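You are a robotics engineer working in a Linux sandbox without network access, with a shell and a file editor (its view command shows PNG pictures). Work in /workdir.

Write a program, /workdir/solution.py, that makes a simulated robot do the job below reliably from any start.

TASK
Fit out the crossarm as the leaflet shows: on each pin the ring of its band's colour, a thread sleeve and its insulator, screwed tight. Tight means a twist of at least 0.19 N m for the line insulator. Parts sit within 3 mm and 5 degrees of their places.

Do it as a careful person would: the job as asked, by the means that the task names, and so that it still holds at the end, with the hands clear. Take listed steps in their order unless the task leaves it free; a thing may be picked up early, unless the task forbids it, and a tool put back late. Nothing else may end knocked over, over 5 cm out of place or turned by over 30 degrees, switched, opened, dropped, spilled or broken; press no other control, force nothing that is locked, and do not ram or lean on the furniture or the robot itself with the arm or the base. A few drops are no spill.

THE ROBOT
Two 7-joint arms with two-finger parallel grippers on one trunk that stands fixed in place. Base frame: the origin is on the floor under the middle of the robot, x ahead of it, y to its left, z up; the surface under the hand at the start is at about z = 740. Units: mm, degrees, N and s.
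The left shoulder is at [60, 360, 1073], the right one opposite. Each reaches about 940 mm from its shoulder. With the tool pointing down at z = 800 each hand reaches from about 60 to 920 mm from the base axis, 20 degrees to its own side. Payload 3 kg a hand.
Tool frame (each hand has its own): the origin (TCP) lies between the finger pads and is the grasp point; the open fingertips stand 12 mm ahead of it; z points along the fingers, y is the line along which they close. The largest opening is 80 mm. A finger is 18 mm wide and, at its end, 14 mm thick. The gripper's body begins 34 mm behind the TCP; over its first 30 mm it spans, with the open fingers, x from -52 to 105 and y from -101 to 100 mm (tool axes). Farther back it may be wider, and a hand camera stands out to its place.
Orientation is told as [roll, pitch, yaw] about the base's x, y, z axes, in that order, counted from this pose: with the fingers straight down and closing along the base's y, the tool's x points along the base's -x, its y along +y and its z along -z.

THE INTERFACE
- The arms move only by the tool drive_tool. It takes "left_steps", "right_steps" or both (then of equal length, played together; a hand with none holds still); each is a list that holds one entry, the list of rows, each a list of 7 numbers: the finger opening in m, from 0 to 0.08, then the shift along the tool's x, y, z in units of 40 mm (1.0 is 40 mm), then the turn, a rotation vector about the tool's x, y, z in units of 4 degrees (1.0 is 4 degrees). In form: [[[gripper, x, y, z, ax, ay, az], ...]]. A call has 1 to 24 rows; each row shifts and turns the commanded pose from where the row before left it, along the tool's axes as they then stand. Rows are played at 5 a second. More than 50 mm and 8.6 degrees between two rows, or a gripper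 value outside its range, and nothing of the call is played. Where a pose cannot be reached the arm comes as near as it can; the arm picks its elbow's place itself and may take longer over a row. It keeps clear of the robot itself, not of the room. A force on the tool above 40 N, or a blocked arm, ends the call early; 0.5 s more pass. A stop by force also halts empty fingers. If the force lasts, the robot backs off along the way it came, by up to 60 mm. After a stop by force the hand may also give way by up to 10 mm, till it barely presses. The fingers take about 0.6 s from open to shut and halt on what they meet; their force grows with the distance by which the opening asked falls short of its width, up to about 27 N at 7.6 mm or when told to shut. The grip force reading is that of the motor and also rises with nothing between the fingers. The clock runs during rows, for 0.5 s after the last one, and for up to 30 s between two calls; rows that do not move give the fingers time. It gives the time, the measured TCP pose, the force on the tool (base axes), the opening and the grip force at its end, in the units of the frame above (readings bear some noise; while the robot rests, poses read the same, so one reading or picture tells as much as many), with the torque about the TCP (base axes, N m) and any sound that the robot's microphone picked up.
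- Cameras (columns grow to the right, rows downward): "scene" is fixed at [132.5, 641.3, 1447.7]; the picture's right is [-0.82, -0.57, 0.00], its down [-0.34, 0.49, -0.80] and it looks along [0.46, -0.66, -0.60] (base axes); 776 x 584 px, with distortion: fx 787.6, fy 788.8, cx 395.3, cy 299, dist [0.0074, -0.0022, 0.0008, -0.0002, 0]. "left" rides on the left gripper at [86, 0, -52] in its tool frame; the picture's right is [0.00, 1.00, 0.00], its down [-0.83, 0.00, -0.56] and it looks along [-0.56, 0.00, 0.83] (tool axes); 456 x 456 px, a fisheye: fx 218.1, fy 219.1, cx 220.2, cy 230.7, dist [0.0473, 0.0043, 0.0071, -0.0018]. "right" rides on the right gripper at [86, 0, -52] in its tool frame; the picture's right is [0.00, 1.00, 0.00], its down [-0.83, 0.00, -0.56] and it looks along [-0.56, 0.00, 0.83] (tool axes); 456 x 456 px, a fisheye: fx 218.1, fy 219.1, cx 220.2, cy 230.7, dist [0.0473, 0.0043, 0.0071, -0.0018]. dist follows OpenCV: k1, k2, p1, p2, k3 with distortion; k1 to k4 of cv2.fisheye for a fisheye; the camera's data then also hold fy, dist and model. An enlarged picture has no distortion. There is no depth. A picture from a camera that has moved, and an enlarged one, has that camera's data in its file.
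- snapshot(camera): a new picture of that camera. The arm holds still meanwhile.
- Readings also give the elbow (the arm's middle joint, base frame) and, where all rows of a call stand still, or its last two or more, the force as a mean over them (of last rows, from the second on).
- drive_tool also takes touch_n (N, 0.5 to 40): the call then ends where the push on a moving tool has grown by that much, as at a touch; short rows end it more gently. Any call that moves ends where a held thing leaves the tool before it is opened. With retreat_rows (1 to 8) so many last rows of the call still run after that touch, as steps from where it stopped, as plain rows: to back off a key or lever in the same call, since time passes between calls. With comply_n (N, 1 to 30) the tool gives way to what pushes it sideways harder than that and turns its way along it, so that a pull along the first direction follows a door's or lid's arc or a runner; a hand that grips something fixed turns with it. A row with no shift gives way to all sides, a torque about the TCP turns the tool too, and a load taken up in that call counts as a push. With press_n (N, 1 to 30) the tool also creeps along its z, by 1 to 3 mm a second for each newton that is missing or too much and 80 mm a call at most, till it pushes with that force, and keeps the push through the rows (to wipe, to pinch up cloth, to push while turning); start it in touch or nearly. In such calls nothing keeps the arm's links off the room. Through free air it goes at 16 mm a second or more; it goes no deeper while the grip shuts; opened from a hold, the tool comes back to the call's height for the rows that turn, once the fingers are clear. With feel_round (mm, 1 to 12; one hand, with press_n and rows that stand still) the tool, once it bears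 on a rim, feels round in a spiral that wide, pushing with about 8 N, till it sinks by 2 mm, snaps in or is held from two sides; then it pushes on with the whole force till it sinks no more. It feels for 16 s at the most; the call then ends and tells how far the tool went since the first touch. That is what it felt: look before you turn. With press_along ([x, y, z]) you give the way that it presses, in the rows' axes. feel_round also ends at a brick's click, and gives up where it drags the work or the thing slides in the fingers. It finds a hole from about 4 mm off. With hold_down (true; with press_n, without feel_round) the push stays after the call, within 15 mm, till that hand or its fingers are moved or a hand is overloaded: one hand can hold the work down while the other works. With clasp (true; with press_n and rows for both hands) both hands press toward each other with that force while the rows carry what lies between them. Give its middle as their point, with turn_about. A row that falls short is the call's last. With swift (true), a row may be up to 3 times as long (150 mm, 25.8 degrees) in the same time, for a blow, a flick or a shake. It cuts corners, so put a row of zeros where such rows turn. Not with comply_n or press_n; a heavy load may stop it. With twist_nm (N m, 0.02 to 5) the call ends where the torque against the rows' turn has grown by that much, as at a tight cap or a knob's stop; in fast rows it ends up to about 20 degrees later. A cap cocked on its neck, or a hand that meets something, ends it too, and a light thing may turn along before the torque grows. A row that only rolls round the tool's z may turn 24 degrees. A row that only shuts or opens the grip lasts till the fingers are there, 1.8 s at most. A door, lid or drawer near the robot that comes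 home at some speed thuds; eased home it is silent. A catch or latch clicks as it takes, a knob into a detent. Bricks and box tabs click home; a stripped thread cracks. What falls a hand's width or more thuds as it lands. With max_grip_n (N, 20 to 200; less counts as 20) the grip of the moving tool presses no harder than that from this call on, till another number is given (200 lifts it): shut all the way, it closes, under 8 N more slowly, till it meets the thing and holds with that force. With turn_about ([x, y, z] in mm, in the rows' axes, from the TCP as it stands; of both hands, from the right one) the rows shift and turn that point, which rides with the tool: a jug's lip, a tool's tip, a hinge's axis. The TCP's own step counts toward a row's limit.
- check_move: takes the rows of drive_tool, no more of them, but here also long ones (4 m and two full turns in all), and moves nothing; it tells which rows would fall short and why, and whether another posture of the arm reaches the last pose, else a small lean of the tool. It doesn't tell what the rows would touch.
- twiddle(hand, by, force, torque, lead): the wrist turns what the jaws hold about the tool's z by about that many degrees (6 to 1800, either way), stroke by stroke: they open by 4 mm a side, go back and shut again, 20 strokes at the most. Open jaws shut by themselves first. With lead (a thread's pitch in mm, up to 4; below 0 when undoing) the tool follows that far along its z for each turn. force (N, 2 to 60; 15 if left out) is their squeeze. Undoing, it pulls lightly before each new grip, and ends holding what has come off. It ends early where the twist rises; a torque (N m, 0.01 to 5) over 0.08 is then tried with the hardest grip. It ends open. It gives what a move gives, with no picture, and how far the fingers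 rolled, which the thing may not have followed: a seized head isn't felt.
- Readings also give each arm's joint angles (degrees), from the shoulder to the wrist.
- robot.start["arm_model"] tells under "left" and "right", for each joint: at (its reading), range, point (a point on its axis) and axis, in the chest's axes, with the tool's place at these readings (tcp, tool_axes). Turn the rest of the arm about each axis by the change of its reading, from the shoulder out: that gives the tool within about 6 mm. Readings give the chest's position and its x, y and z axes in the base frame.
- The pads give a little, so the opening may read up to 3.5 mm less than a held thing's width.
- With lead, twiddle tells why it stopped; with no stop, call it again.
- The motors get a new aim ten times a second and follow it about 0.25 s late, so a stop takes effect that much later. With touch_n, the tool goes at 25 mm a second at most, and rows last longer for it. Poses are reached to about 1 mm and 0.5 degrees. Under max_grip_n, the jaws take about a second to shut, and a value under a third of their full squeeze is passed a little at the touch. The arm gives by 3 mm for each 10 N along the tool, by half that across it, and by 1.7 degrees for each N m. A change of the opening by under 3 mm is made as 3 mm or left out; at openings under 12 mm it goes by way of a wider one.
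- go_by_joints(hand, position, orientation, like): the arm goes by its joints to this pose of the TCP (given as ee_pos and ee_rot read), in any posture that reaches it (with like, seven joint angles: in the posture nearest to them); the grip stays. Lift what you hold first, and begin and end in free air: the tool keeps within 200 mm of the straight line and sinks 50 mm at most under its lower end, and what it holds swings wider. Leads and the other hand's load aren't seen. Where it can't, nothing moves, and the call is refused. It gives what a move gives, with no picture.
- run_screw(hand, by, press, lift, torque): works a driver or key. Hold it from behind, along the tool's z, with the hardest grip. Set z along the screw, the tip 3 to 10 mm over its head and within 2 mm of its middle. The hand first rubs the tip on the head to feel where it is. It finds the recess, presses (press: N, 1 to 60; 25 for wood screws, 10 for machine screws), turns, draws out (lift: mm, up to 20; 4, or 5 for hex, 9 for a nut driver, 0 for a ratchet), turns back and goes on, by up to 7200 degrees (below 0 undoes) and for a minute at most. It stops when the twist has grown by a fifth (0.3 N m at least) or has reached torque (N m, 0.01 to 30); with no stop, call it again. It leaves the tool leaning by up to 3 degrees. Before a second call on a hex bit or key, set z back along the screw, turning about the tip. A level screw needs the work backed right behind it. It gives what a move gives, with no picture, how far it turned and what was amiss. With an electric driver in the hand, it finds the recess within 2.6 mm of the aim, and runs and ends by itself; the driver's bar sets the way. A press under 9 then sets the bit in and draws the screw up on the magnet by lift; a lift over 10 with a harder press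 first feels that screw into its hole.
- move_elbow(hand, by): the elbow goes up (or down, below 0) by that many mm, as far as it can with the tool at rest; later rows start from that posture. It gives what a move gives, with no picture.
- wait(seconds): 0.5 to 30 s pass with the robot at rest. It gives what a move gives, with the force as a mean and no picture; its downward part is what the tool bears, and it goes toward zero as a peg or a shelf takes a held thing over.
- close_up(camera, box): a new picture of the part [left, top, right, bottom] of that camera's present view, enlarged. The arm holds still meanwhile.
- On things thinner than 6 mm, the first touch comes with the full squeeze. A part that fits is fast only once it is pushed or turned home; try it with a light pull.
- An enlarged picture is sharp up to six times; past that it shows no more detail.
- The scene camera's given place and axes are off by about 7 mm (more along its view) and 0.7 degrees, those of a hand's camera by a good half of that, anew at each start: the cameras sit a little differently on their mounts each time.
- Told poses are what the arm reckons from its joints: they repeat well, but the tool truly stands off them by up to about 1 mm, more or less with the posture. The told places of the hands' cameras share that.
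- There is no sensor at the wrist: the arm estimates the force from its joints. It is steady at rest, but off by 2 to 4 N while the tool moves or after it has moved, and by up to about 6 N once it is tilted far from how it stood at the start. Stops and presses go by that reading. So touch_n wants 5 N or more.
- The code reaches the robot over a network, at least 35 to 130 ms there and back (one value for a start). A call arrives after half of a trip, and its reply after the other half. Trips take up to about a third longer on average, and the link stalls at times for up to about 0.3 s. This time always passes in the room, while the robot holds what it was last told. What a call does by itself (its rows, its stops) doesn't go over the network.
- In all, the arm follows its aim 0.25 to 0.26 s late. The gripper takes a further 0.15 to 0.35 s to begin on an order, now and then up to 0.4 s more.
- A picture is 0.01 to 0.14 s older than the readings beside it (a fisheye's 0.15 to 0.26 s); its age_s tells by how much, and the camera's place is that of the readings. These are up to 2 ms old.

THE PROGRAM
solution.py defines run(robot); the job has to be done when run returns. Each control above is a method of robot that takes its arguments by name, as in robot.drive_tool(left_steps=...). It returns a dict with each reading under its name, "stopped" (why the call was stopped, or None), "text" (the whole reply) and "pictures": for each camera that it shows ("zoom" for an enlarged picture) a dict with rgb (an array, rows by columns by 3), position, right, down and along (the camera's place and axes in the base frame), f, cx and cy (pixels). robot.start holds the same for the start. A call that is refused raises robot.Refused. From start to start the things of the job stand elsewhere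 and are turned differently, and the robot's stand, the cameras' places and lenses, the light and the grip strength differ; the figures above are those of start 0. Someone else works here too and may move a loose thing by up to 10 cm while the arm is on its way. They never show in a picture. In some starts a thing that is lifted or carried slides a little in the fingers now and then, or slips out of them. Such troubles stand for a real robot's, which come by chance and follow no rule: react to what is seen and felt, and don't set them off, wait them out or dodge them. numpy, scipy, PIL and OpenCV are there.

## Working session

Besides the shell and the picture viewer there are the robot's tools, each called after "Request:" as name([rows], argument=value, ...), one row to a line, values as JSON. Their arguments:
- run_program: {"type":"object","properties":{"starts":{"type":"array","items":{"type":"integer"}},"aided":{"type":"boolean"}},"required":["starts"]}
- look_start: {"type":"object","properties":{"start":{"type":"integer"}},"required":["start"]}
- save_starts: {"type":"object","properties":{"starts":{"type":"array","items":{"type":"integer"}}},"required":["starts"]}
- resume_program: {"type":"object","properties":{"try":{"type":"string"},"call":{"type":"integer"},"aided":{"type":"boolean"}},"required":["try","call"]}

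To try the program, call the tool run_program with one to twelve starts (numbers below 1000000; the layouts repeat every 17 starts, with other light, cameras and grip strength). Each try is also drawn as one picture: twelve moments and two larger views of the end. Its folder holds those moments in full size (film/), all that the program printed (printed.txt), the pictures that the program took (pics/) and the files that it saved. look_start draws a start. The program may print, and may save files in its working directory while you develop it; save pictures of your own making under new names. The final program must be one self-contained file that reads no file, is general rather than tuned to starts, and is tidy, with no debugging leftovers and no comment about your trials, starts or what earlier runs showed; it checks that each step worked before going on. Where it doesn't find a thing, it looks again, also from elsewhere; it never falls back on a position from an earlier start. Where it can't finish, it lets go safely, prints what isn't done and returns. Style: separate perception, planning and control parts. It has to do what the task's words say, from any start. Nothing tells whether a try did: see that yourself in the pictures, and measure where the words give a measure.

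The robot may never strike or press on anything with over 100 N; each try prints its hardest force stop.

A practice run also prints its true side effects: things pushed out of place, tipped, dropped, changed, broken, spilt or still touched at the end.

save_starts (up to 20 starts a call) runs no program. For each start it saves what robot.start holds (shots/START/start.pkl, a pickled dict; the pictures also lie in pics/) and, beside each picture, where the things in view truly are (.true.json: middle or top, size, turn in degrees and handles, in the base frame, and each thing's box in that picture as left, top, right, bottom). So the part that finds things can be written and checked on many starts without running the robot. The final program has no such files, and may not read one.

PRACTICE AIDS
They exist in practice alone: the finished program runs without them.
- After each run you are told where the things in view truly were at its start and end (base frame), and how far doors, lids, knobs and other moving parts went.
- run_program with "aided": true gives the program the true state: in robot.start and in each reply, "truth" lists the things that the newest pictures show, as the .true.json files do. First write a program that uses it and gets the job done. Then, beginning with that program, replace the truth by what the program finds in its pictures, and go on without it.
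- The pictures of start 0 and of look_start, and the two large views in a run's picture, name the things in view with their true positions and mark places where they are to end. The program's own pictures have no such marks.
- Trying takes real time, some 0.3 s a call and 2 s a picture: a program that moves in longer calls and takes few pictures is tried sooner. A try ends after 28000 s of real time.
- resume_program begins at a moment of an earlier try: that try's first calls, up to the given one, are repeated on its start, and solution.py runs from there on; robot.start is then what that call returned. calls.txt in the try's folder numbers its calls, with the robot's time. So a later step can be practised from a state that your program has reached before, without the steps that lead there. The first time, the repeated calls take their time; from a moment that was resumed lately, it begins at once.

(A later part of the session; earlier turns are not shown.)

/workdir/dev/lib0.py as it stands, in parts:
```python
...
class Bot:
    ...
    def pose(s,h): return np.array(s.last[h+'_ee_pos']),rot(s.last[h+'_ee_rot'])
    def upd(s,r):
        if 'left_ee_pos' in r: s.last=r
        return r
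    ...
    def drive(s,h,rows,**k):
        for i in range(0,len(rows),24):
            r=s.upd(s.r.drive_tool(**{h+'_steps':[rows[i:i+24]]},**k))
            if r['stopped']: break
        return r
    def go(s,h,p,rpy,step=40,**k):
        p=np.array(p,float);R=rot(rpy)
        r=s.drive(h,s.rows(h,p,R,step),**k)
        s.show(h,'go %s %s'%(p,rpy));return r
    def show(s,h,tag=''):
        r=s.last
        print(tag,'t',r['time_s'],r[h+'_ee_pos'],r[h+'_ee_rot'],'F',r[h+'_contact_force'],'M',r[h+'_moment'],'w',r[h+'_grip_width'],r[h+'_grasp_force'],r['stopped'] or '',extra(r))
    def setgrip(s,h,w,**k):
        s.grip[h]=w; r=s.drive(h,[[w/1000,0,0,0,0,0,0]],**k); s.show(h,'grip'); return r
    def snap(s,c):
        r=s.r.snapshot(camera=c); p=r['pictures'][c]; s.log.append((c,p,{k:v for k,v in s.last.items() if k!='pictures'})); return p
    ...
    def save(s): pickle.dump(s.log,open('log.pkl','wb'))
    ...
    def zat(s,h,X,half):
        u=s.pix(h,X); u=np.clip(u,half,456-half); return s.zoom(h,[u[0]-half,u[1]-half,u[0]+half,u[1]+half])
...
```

Request:
run_program(starts=[2], aided=true)

```text
start 2: the program ran to its end; ended at 55 s after 44 calls; force stops 0; side effects: none; picture: runs/004_start2/film.png
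truly, at the start (base frame, mm): phase ring middle [661.0, -56.0, 748.0], turned 98.0 degrees; thread sleeve middle [524.0, 67.0, 755.0], turned 136.0 degrees; phase ring middle [531.0, 255.0, 748.0], turned -116.0 degrees; thread sleeve middle [766.0, 120.0, 755.0], turned -22.0 degrees; phase ring middle [558.0, 4.0, 748.0], turned 48.0 degrees; thread sleeve middle [679.0, 123.0, 755.0], turned -124.0 degrees; phase ring middle [713.0, -348.0, 748.0], turned 101.0 degrees; thread sleeve middle [708.0, 67.0, 755.0], turned 99.0 degrees; line insulator middle [764.0, 382.0, 782.0], turned 63.0 degrees; line insulator middle [717.0, -200.0, 782.0], turned 174.0 degrees; line insulator middle [578.0, -383.0, 782.0], turned 73.0 degrees; line insulator middle [728.0, 224.0, 782.0], turned -102.0 degrees; leaflet middle [914.0, 20.0, 873.0], turned -90.0 degrees
truly, at the end (base frame, mm): phase ring middle [661.0, -56.0, 748.0], turned 98.0 degrees; thread sleeve middle [524.0, 67.0, 755.0], turned 136.0 degrees; phase ring middle [531.0, 255.0, 748.0], turned -116.0 degrees; thread sleeve middle [766.0, 120.0, 755.0], turned -22.0 degrees; phase ring middle [558.0, 4.0, 748.0], turned 48.0 degrees; thread sleeve middle [679.0, 123.0, 755.0], turned -124.0 degrees; phase ring middle [713.0, -348.0, 748.0], turned 101.0 degrees; thread sleeve middle [708.0, 67.0, 755.0], turned 99.0 degrees; line insulator middle [764.0, 382.0, 782.0], turned 63.0 degrees; line insulator middle [717.0, -200.0, 782.0], turned 174.0 degrees; line insulator middle [578.0, -383.0, 782.0], turned 73.0 degrees; line insulator middle [728.0, 224.0, 782.0], turned -102.0 degrees
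0] [0.0, 0.0, 0.0] F [0.2, -0.5, -0.2] M [0.08, 0.01, -0.01] w 80.0 0.1  []
 t 4.4 [500.1, 449.8, 1100.0] [0.0, 0.0, 0.0] F [0.3, -0.6, -0.2] M [0.1, 0.01, 0.0] w 80.0 0.0  []
 t 5.2 [500.1, 449.8, 1100.0] [0.0, 0.0, 0.0] F [0.1, -0.7, -0.3] M [0.11, -0.01, -0.02] w 80.0 0.1  []
go [ 450. -420. 1100.] [0, 0, 0] t 7.2 [451.0, -419.4, 1099.8] [0.0, 0.0, 0.0] F [0.1, 1.0, 0.3] M [-0.15, -0.06, 0.2] w 80.0 0.2  []
go [ 600. -280.  960.] [0, 0, 0] t 10.1 [598.9, -280.9, 959.8] [0.0, 0.0, 0.0] F [-1.9, -0.7, -1.2] M [0.09, -0.17, 0.07] w 80.0 0.1  []
go [ 600. -280.  960.] [0, 0, -45] t 12.4 [599.7, -280.4, 960.7] [0.0, -0.1, -45.2] F [0.1, -0.6, 0.3] M [0.0, -0.01, 0.08] w 80.0 0.1  []
go [ 600. -280.  960.] [0, 0, -90] t 14.7 [600.6, -279.7, 959.8] [0.0, -0.2, -90.0] F [-1.1, -0.4, 0.9] M [0.08, -0.16, 0.03] w 80.0 0.0  []
go [ 600. -280.  960.] [0, 0, 45] t 19.5 [600.8, -279.8, 959.8] [0.1, 0.0, 45.3] F [0.8, 1.1, 0.7] M [0.02, 0.05, 0.17] w 80.0 0.1  []
go [ 600. -280.  960.] [0, 0, 90] t 22.6 [599.6, -279.2, 959.0] [0.1, 0.0, 89.9] F [-0.2, -0.2, 0.5] M [0.05, -0.18, 0.15] w 80.0 0.0  []
go [ 600. -280.  960.] [0, 0, 0] t 26.0 [600.3, -280.3, 960.3] [0.1, -0.1, -0.3] F [-0.6, -0.5, 0.5] M [-0.05, 0.0, 0.03] w 80.0 0.1  []
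go [ 430. -280.  960.] [0, 0, 0] t 27.8 [429.6, -281.2, 959.7] [0.1, 0.0, 0.3] F [1.0, 0.4, -0.5] M [0.16, 0.05, 0.07] w 80.0 0.0  []
go [ 430. -280.  900.] [0, -35, 0] t 31.5 [430.8, -279.9, 899.7] [0.0, -35.4, 0.1] F [-1.1, -0.6, 1.0] M [0.16, -0.01, 0.36] w 80.0 0.1  []
go [ 430. -380.  830.] [0, -20, 0] t 33.4 [428.8, -380.0, 830.7] [0.2, -19.6, 0.0] F [-0.5, 0.0, -0.2] M [-0.04, -0.01, 0.13] w 80.0 0.0  []
go [ 430. -380. 1000.] [0, 0, 0] t 35.4 [430.2, -379.3, 1000.2] [-0.4, -0.4, -0.1] F [-0.1, -0.2, -0.7] M [-0.06, -0.11, 0.02] w 80.0 0.1  []
go [ 430. -120. 1000.] [0, 0, 0] t 38.2 [431.2, -120.8, 1000.3] [0.2, 0.3, 0.1] F [-0.5, 0.3, -0.3] M [-0.16, -0.25, 0.21] w 80.0 0.0  []
go [ 430.  200. 1000.] [0, 0, -90] t 42.1 [429.6, 201.1, 999.5] [-0.1, -0.3, -90.0] F [-0.1, 0.8, 0.5] M [-0.11, -0.04, 0.06] w 80.0 0.1  []
go [ 430.  200. 1020.] [0, -50, -90] t 44.3 [429.1, 200.0, 1021.0] [0.7, -49.8, -90.4] F [0.7, 0.3, -1.6] M [-0.11, -0.03, 0.05] w 80.0 0.1  []
go [ 430. -120. 1000.] [0, 0, 90] t 48.6 [429.8, -118.9, 1001.1] [0.1, 0.1, 89.8] F [0.3, -0.4, -0.5] M [-0.13, 0.08, 0.31] w 80.0 0.0  []
go [ 430. -120. 1000.] [0, 0, -90] t 55.1 [429.4, -119.1, 1001.1] [0.3, 0.3, -90.2] F [-1.6, 0.2, 0.7] M [-0.2, -0.21, 0.01] w 80.0 0.0  []
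```

```bash
cd /workdir; cat > dev/mont.py <<'EOF'
import sys,cv2,numpy as np,pickle
def mont(ims,cols,size,out='/tmp/m.png',labels=None):
    t=[]
    for k,i in enumerate(ims):
        s=size/max(i.shape[:2]); i=cv2.resize(i,(int(i.shape[1]*s),int(i.shape[0]*s)),interpolation=cv2.INTER_AREA if s<1 else cv2.INTER_CUBIC)
        i=np.pad(i,((0,size-i.shape[0]),(0,size-i.shape[1]),(0,0)))
        cv2.putText(i,str(labels[k] if labels is not None else k),(4,16),0,0.55,(255,0,255),2); t.append(i)
    while len(t)%cols: t.append(np.zeros_like(t[0]))
    cv2.imwrite(out,np.vstack([np.hstack(t[r:r+cols]) for r in range(0,len(t),cols)]))
if __name__=='__main__':
    log=pickle.load(open(sys.argv[1]+'/log.pkl','rb')); ids=eval(sys.argv[2]) if sys.argv[2]!='all' else range(len(log))
    mont([log[i][1]['rgb'][...,::-1].copy() for i in ids],int(sys.argv[3]),int(sys.argv[4]),labels=list(ids))
EOF
ls runs/004_start2; python3 dev/mont.py runs/004_start2 "[1,2,4,6,8,10,12,13,14,15,16,17,18,19,20,21]" 4 456
```

```text
calls.txt
film
film.png
log.pkl
pics
printed.txt
solution.py
```

View /tmp/m.png

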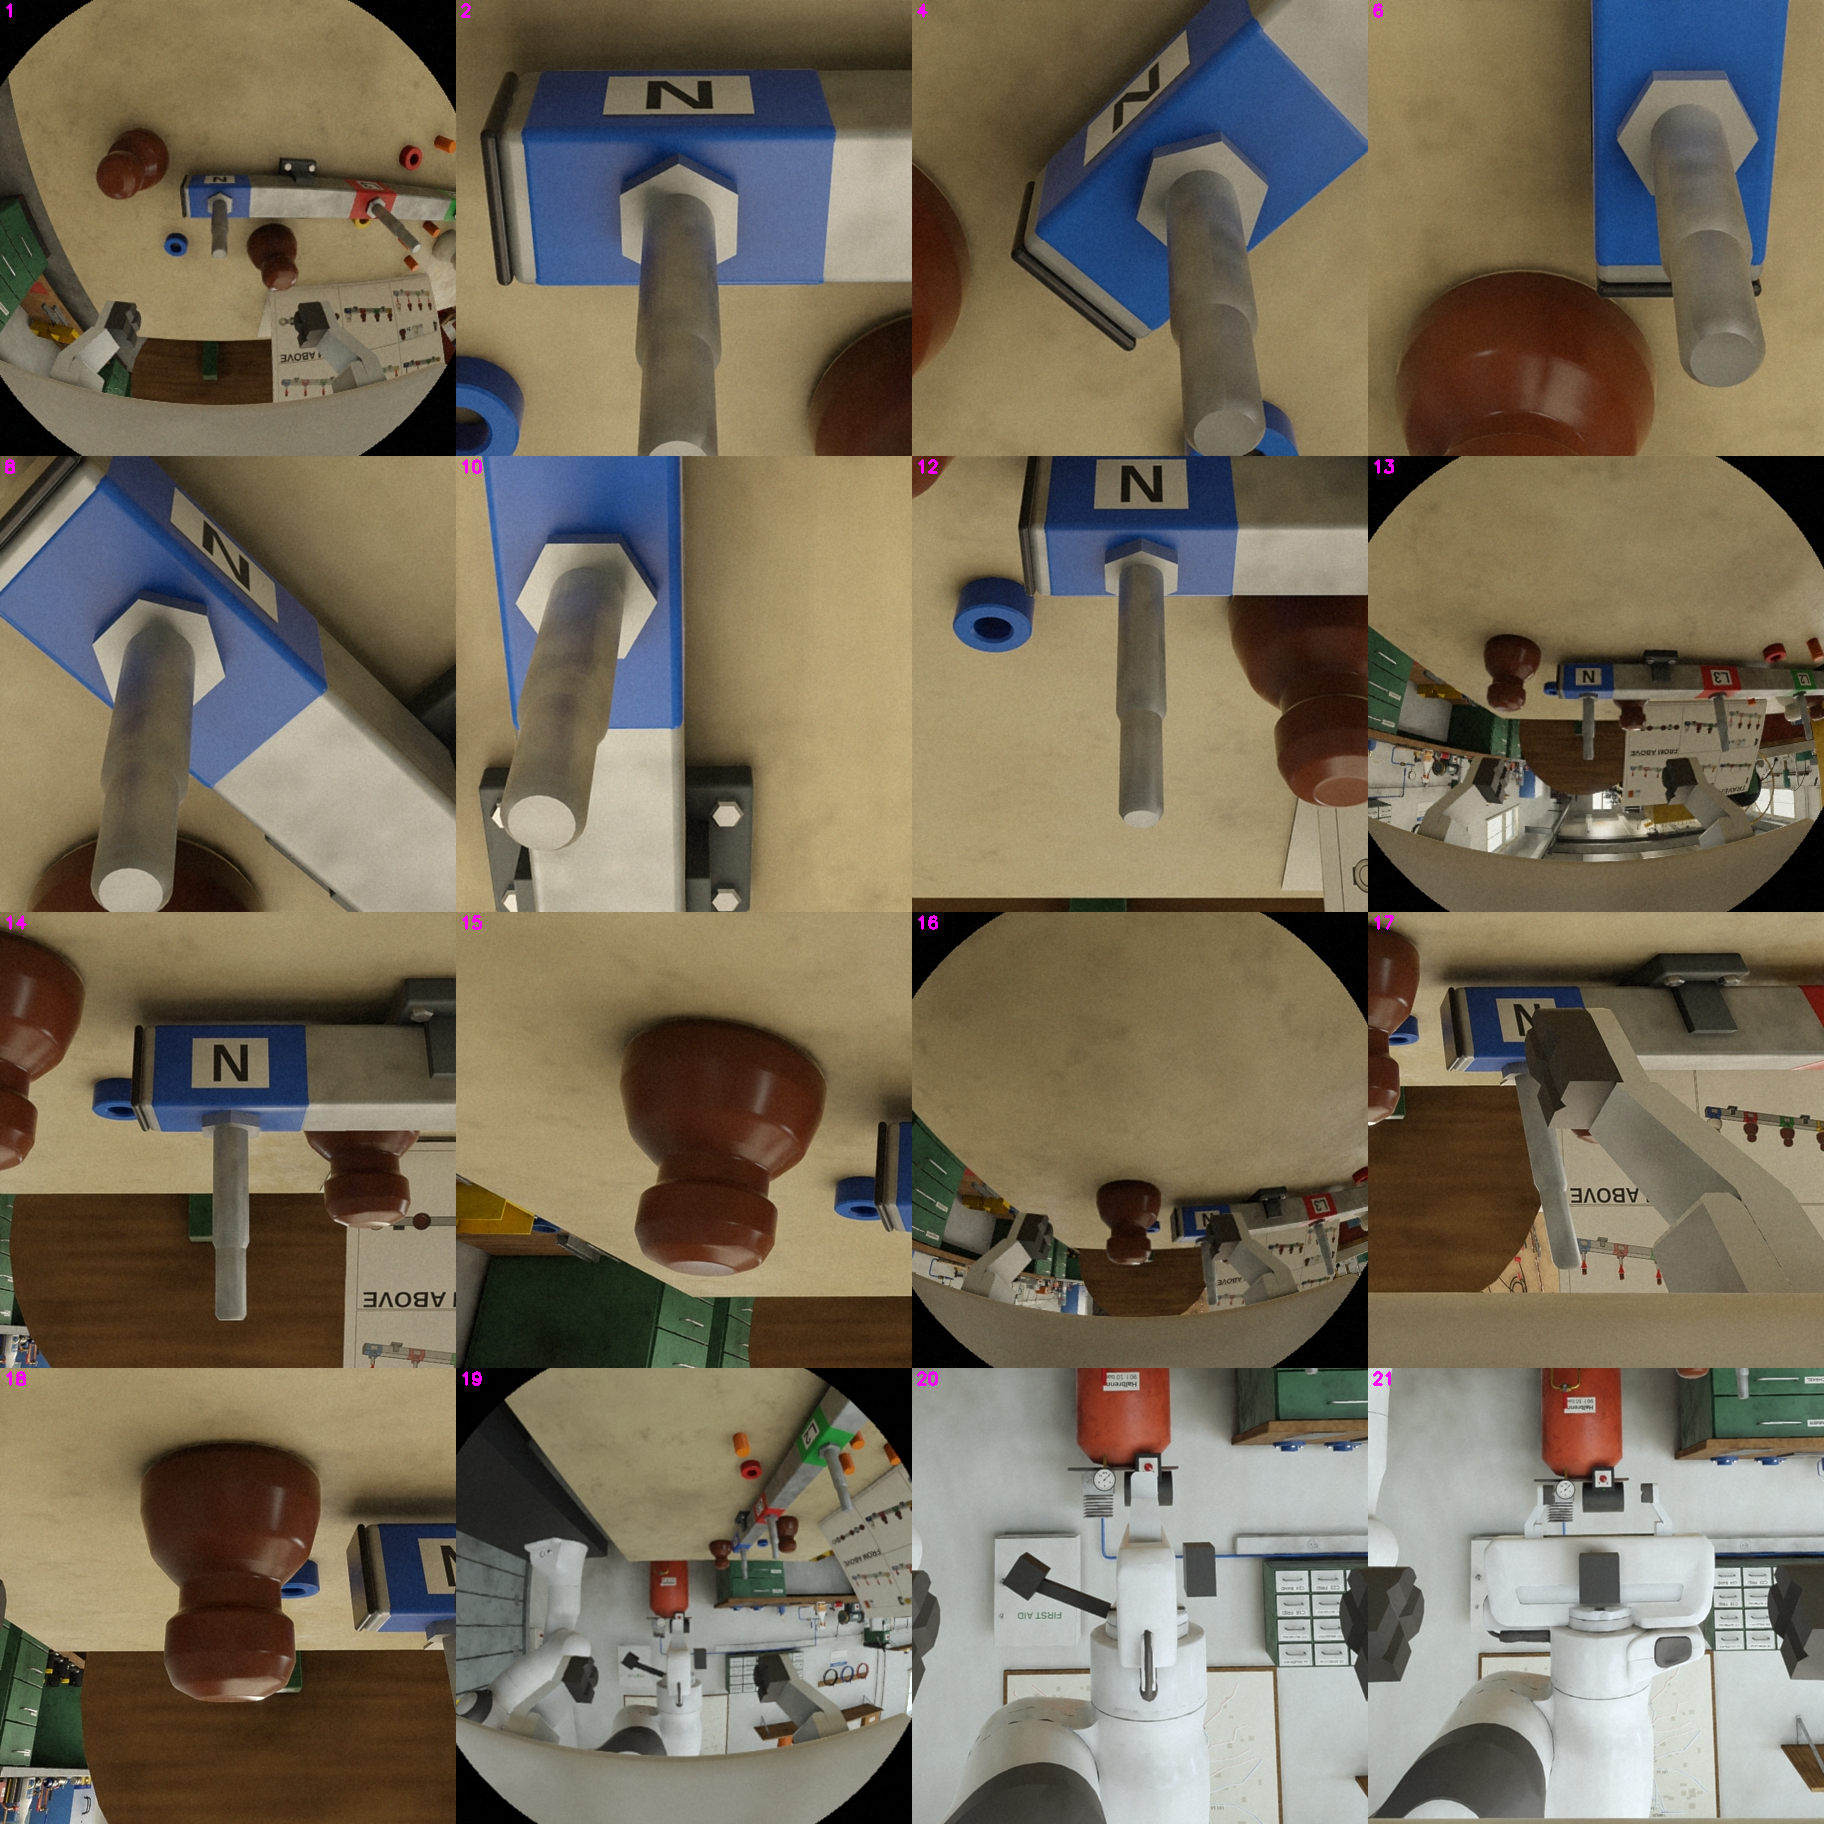

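```bash
cd /workdir; cat > dev/vis.py <<'EOF'
import numpy as np,cv2,pickle
from scipy.spatial.transform import Rotation as Rot
from mont import mont
R0=np.diag([-1.,1,-1])
def rot(rpy): return Rot.from_euler('xyz',rpy,degrees=True).as_matrix()@R0
def proj(p,X,cal=np.zeros(6)):
    A=np.array([p['right'],p['down'],p['along']]); c=(np.asarray(X,float)-p['position'])@A.T
    c=(c-cal[:3])@Rot.from_rotvec(cal[3:],degrees=True).as_matrix()
    if p.get('model')=='fisheye':
        r=np.hypot(c[...,0],c[...,1]);t=np.arctan2(r,c[...,2]);k=p['dist'];d=t*(1+k[0]*t**2+k[1]*t**4+k[2]*t**6+k[3]*t**8)/np.maximum(r,1e-9)
        x,y=c[...,0]*d,c[...,1]*d
    else: x,y=c[...,0]/c[...,2],c[...,1]/c[...,2]
    return np.stack([p['cx']+p['f']*x,p['cy']+p.get('fy',p['f'])*y],-1)
def rect(p,O,u,v,ur,vr,s=6,cal=np.zeros(6),grid=10):
    a=np.arange(ur[0],ur[1],1/s);b=np.arange(vr[1],vr[0],-1/s)
    X=np.array(O,float)+a[None,:,None]*np.array(u)+b[:,None,None]*np.array(v)
    q=proj(p,X,cal).astype(np.float32); im=cv2.remap(p['rgb'][...,::-1].copy(),q[...,0],q[...,1],cv2.INTER_CUBIC)
    o=im.copy()
    for g in range(int(np.ceil(ur[0]/grid))*grid,int(ur[1]),grid):
        x=int((g-ur[0])*s);cv2.line(o,(x,0),(x,len(b)),(255,255,0),1);cv2.putText(im,str(g),(x+1,len(b)-4),0,.35,(0,255,255),1)
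    for g in range(int(np.ceil(vr[0]/grid))*grid,int(vr[1]),grid):
        y=int((vr[1]-g)*s);cv2.line(o,(0,y),(len(a),y),(255,255,0),1);cv2.putText(im,str(g),(1,y-1),0,.35,(0,255,255),1)
    return cv2.addWeighted(im,.7,o,.3,0)
EOF
cat > dev/t1.py <<'EOF'
from vis import *
from scipy.optimize import least_squares
log=pickle.load(open('../runs/004_start2/log.pkl','rb'))
top={4:(313,431),6:(356,353),8:(131,433),10:(87,365),12:(229,362)}
nut={2:(224,167),4:(298,147),6:None,8:None,10:None,12:(229,93)}
obs=[(4,0,(313,431)),(6,0,(356,353)),(8,0,(131,433)),(10,0,(87,365)),(12,0,(229,362)),(14,0,(231,406)),
 (2,1,(224,168)),(4,1,(242,155)),(6,1,(250,140)),(8,1,(207,156)),(10,1,(201,145)),(12,1,(229,94)),
 (2,2,(378,128)),(4,2,(347,27)),(8,2,(326,236)),(10,2,(227,271)),(12,2,(325,73)),(14,2,(306,189)),
 (2,3,(366,283)),(4,3,(456,148)),(8,3,(214,332)),(12,3,(324,139)),
 (2,4,(69,131)),(4,4,(124,236)),(6,4,(227,263)),(8,4,(107,22)),(12,4,(132,73)),(14,4,(153,190))]
def f(x):
    return np.concatenate([proj(log[i][1],x[6+3*k:9+3*k],x[:6])-u for i,k,u in obs]+[x[:3]/4,x[3:6]/.4])
x0=np.r_[np.zeros(6),np.tile([610,-280,830],5)]
r=least_squares(f,x0,loss='soft_l1');print(r.x[:6].round(2),r.x[6:].reshape(-1,3).round(1),r.fun.round(0))
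cal=r.x[:6];P=r.x[6:9]
def side(i,P,ur,vr,s):
    p=log[i][1];d=np.array(P[:2])-p['position'][:2];d/=np.linalg.norm(d)
    return rect(p,[P[0],P[1],0],[d[1],-d[0],0],[0,0,1],ur,vr,s,cal)
a=side(14,P,(-50,50),(740,910),5);b=side(18,[578,-383],(-50,50),(730,840),7.7)
h=lambda i:(np.array(log[i][2]['right_ee_pos']),rot(log[i][2]['right_ee_rot']))
p,R=h(20);c=rect(log[20][1],p,R[:,0],-R[:,2],(-70,120),(-20,150),4)
p,R=h(21);d=rect(log[21][1],p,R[:,1],-R[:,2],(-110,110),(-20,150),4)
mont([a,b,c,d],2,880)
EOF
cd dev; python3 t1.py
```

```text
[ 2.41 -6.75  3.9   0.43 -0.39  0.08] [[ 620.1 -280.2  872.3]
 [ 605.1 -280.4  789.6]
 [ 600.9 -246.2  783.9]
 [ 637.9 -246.5  785.7]
 [ 600.  -314.6  784.3]] [ 1. -1. -1.  2.  1.  1. -0. -2. -0.  0.  1. -0. -1. -6.  1.  3.  1. -0.
  1.  3.  1. -0. -0. -0. -0.  5. -3. -2. -0. -2. -3.  0.  0. -0.  4.  1.
 -0. -1.  1. -1. -0.  0. -5.  4. -1.  0. -1. -4.  1.  3.  0.  2.  1. -1.
  0. -0.  1. -2.  1.  1. -1.  0.]
```

View /tmp/m.png

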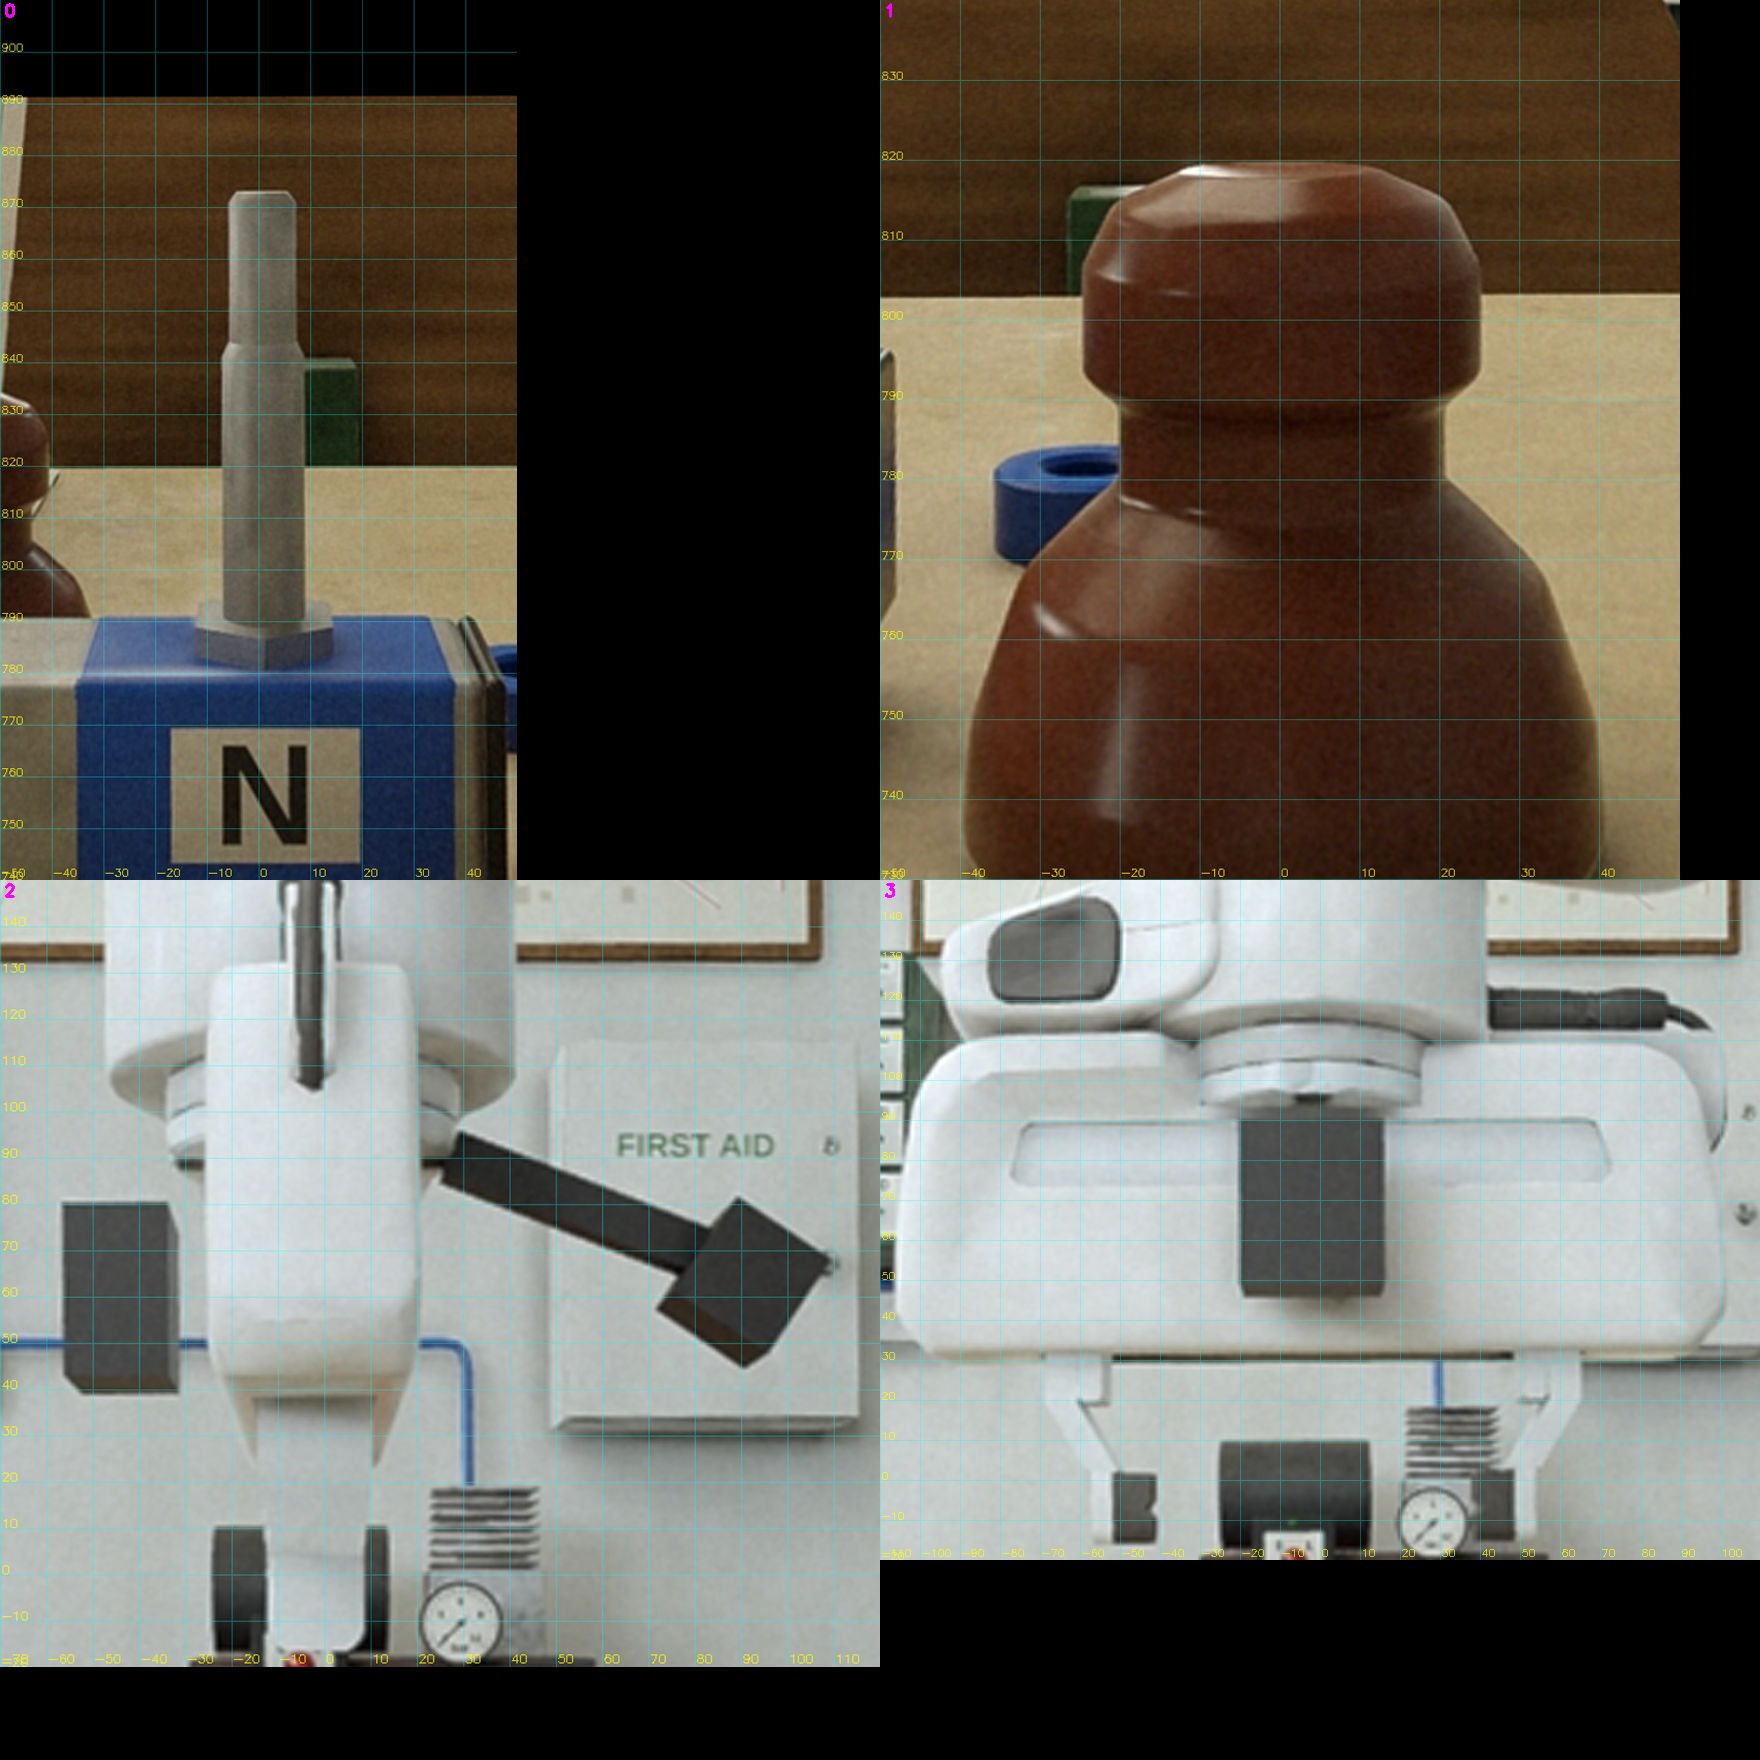

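```bash
cd /workdir; cat > dev/e2.py <<'EOF'
def T(r,name,near):
    t=[t for t in r['truth'] if t['name']==name]
    if not t: return None
    t=min(t,key=lambda t:np.linalg.norm(np.array(t['centre'][:2])-near[:2])); return t
def run(robot):
    b=Bot(robot);h='right'
    b.go('left',[450,450,1100],[0,0,0])
    P=np.array([620.1,-280.2])
    b.go(h,[713,-348,900],[0,0,0])
    for i in range(3): b.go(h,[713,-348,900],[0,0,0])
    for d in (.3,.3,.3,.3,-.3,-.3,-.3,-.3):
        b.drive(h,[[.08,-d/40,0,0,0,0,0]]); b.show(h,'step %s'%d)
    b.go(h,[713,-348,900],[0,0,-20])
    b.go(h,[713,-348,790],[0,0,-20]);b.go(h,[713,-348,757],[0,0,-20],step=10)
    b.zat(h,[713,-348,750],70)
    b.setgrip(h,0); b.zat(h,[713,-348,750],50)
    b.go(h,[713,-348,910],[0,0,-20]); b.go(h,[*P,905],[0,0,0]); b.go(h,[*P,903],[0,0,0]); b.zat(h,[*P,885],50)
    b.go(h,[*P,865],[0,0,0],step=5,touch_n=6)
    b.go(h,[*P,835],[0,0,0],step=3,touch_n=6); b.zat(h,[*P,825],70)
    p=b.pose(h)[0]; b.go(h,p+[0,0,2],[0,0,0])
    b.setgrip(h,45); b.go(h,[*P,930],[0,0,0]); b.zat(h,[*P,830],60)
    r=robot.snapshot(camera='scene'); print(T(r,'phase ring',P))
    b.go(h,[524,67,930],[0,0,0]);b.go(h,[524,67,800],[0,0,0]);b.go(h,[524,67,768],[0,0,0],step=10)
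    b.setgrip(h,0); b.zat(h,[524,67,760],50)
    b.go(h,[524,67,930],[0,0,0]); b.go(h,[*P,920],[0,0,0]);b.go(h,[*P,912],[0,0,0]); b.zat(h,[*P,890],50)
    b.go(h,[*P,870],[0,0,0],step=2,touch_n=6); b.zat(h,[*P,870],50)
    print(T(robot.snapshot(camera=h),'thread sleeve',P))
    b.go(h,[*P,865],[0,0,0],step=1,touch_n=12)
    print(T(robot.snapshot(camera=h),'thread sleeve',P))
    b.go(h,[*P,860],[0,0,0],step=1,touch_n=12)
    print(T(robot.snapshot(camera=h),'thread sleeve',P))
    b.setgrip(h,45); b.go(h,[*P,930],[0,0,0]); b.zat(h,[*P,850],60)
    print(T(robot.snapshot(camera=h),'thread sleeve',P))
    b.setgrip(h,80)
    b.go(h,[578,-383,930],[0,0,0]);b.go(h,[578,-383,850],[0,0,0]);b.go(h,[578,-383,809],[0,0,0],step=10)
    b.setgrip(h,0);b.snap(h)
    b.go(h,[578,-383,970],[0,0,0]); b.upd(robot.wait(seconds=1)); b.show(h); b.go(h,[*P,965],[0,0,0]);b.go(h,[*P,960],[0,0,0]);b.snap(h)
    b.go(h,[*P,880],[0,0,0],step=3,touch_n=6); b.snap(h)
    print(T(robot.snapshot(camera=h),'line insulator',P))
    b.save()
EOF
cat dev/lib0.py dev/e2.py > solution.py
```

```text
(no output)
```

Request:
run_program(starts=[2], aided=true)

```text
start 2: the program ran to its end; ended at 73 s after 65 calls; force stops 0; side effects: arm insulator3 is still touched; picture: runs/005_start2/film.png
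truly, at the start (base frame, mm): phase ring middle [661.0, -56.0, 748.0], turned 98.0 degrees; thread sleeve middle [524.0, 67.0, 755.0], turned 136.0 degrees; phase ring middle [531.0, 255.0, 748.0], turned -116.0 degrees; thread sleeve middle [766.0, 120.0, 755.0], turned -22.0 degrees; phase ring middle [558.0, 4.0, 748.0], turned 48.0 degrees; thread sleeve middle [679.0, 123.0, 755.0], turned -124.0 degrees; phase ring middle [713.0, -348.0, 748.0], turned 101.0 degrees; thread sleeve middle [708.0, 67.0, 755.0], turned 99.0 degrees; line insulator middle [764.0, 382.0, 782.0], turned 63.0 degrees; line insulator middle [717.0, -200.0, 782.0], turned 174.0 degrees; line insulator middle [578.0, -383.0, 782.0], turned 73.0 degrees; line insulator middle [728.0, 224.0, 782.0], turned -102.0 degrees; leaflet middle [914.0, 20.0, 873.0], turned -90.0 degrees
truly, at the end (base frame, mm): phase ring middle [661.0, -56.0, 748.0], turned 98.0 degrees; thread sleeve middle [620.0, -280.0, 867.0], turned 136.0 degrees; phase ring middle [531.0, 255.0, 748.0], turned -116.0 degrees; thread sleeve middle [766.0, 120.0, 755.0], turned -22.0 degrees; phase ring middle [558.0, 4.0, 748.0], turned 48.0 degrees; thread sleeve middle [679.0, 123.0, 755.0], turned -124.0 degrees; phase ring middle [619.0, -280.0, 806.0], turned 117.0 degrees; thread sleeve middle [708.0, 67.0, 755.0], turned 99.0 degrees; line insulator middle [764.0, 382.0, 782.0], turned 63.0 degrees; line insulator middle [717.0, -200.0, 782.0], turned 174.0 degrees; line insulator middle [621.0, -280.0, 865.0], turned 73.0 degrees; line insulator middle [728.0, 224.0, 782.0], turned -102.0 degrees; leaflet middle [914.0, 20.0, 873.0], turned -90.0 degrees
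ar along as the tool got ["stopped in row 7 (right hand): the force on the tool changed by as much as was asked; the commanded pose now lies on the row's line, as far along as the tool got"]
{'name': 'thread sleeve', 'centre': [620.0, -280.0, 868.0], 'size': [21.0, 21.0, 31.0], 'yaw': 136.0, 'tilt': 0, 'foot_top_z': [852.0, 883.0]}
grip t 53.4 [620.9, -279.4, 879.6] [0.0, -0.1, -0.2] F [-0.4, 0.6, -0.5] M [-0.16, -0.21, 0.08] w 44.9 0.1  []
go [ 620.1 -280.2  930. ] [0, 0, 0] t 54.5 [619.6, -280.6, 930.4] [0.1, -0.1, -0.2] F [-0.6, 1.5, -1.2] M [-0.44, -0.01, 0.2] w 44.9 0.1  []
{'name': 'thread sleeve', 'centre': [620.0, -280.0, 867.0], 'size': [21.0, 21.0, 31.0], 'yaw': 136.0, 'tilt': 0, 'foot_top_z': [852.0, 883.0]}
grip t 55.9 [619.5, -280.4, 930.3] [0.0, -0.1, 0.3] F [-1.1, 1.7, -0.3] M [-0.42, -0.15, 0.18] w 79.8 0.1  []
go [ 578. -383.  930.] [0, 0, 0] t 57.1 [577.0, -382.9, 929.5] [0.1, -0.2, -0.1] F [-0.5, 0.3, -0.2] M [0.05, -0.04, 0.17] w 79.8 0.0  []
go [ 578. -383.  850.] [0, 0, 0] t 58.3 [578.5, -383.2, 849.3] [0.0, 0.2, -0.1] F [0.3, -0.8, -0.1] M [-0.2, -0.2, 0.08] w 79.8 0.0  []
go [ 578. -383.  809.] [0, 0, 0] t 59.9 [577.7, -383.1, 809.3] [0.0, 0.2, -0.1] F [0.2, 0.5, -0.1] M [-0.08, -0.01, 0.26] w 79.8 0.0  []
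grip t 61.8 [577.7, -383.0, 809.5] [-0.1, 0.1, -0.1] F [-0.1, 0.3, -0.2] M [0.01, 0.04, 0.29] w 49.7 28.9  []
go [ 578. -383.  970.] [0, 0, 0] t 63.6 [577.6, -382.9, 969.9] [0.0, 0.2, -0.1] F [-0.3, 0.0, -4.4] M [-0.11, -0.16, 0.08] w 49.7 29.1  []
 t 65.2 [577.7, -382.8, 969.8] [0.0, 0.2, -0.1] F [-0.5, -0.3, -4.1] M [-0.07, -0.16, 0.13] w 49.7 29.5  []
go [ 620.1 -280.2  965. ] [0, 0, 0] t 66.5 [619.7, -280.9, 965.1] [0.0, -0.2, 0.3] F [-0.6, 0.3, -3.9] M [-0.22, 0.05, 0.15] w 49.7 28.8  []
go [ 620.1 -280.2  960. ] [0, 0, 0] t 67.3 [620.6, -279.7, 960.2] [0.1, -0.2, -0.3] F [-0.2, 0.3, -2.9] M [-0.05, -0.05, 0.16] w 49.7 29.2  []
go [ 620.1 -280.2  880. ] [0, 0, 0] t 73.0 [620.5, -279.4, 892.5] [0.0, 0.0, 0.3] F [0.1, -0.1, -3.0] M [0.09, -0.02, 0.21] w 49.7 28.3 stopped in row 24 (right hand): the force on the tool changed by as much as was asked; the commanded pose now lies on the row's line, as far along as the tool got ["stopped in row 24 (right hand): the force on the tool changed by as much as was asked; the commanded pose now lies on the row's line, as far along as the tool got"]
{'name': 'line insulator', 'centre': [621.0, -280.0, 865.0], 'size': [80.0, 80.0, 85.0], 'yaw': 73.0, 'tilt': 0, 'foot_top_z': [823.0, 908.0]}
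```

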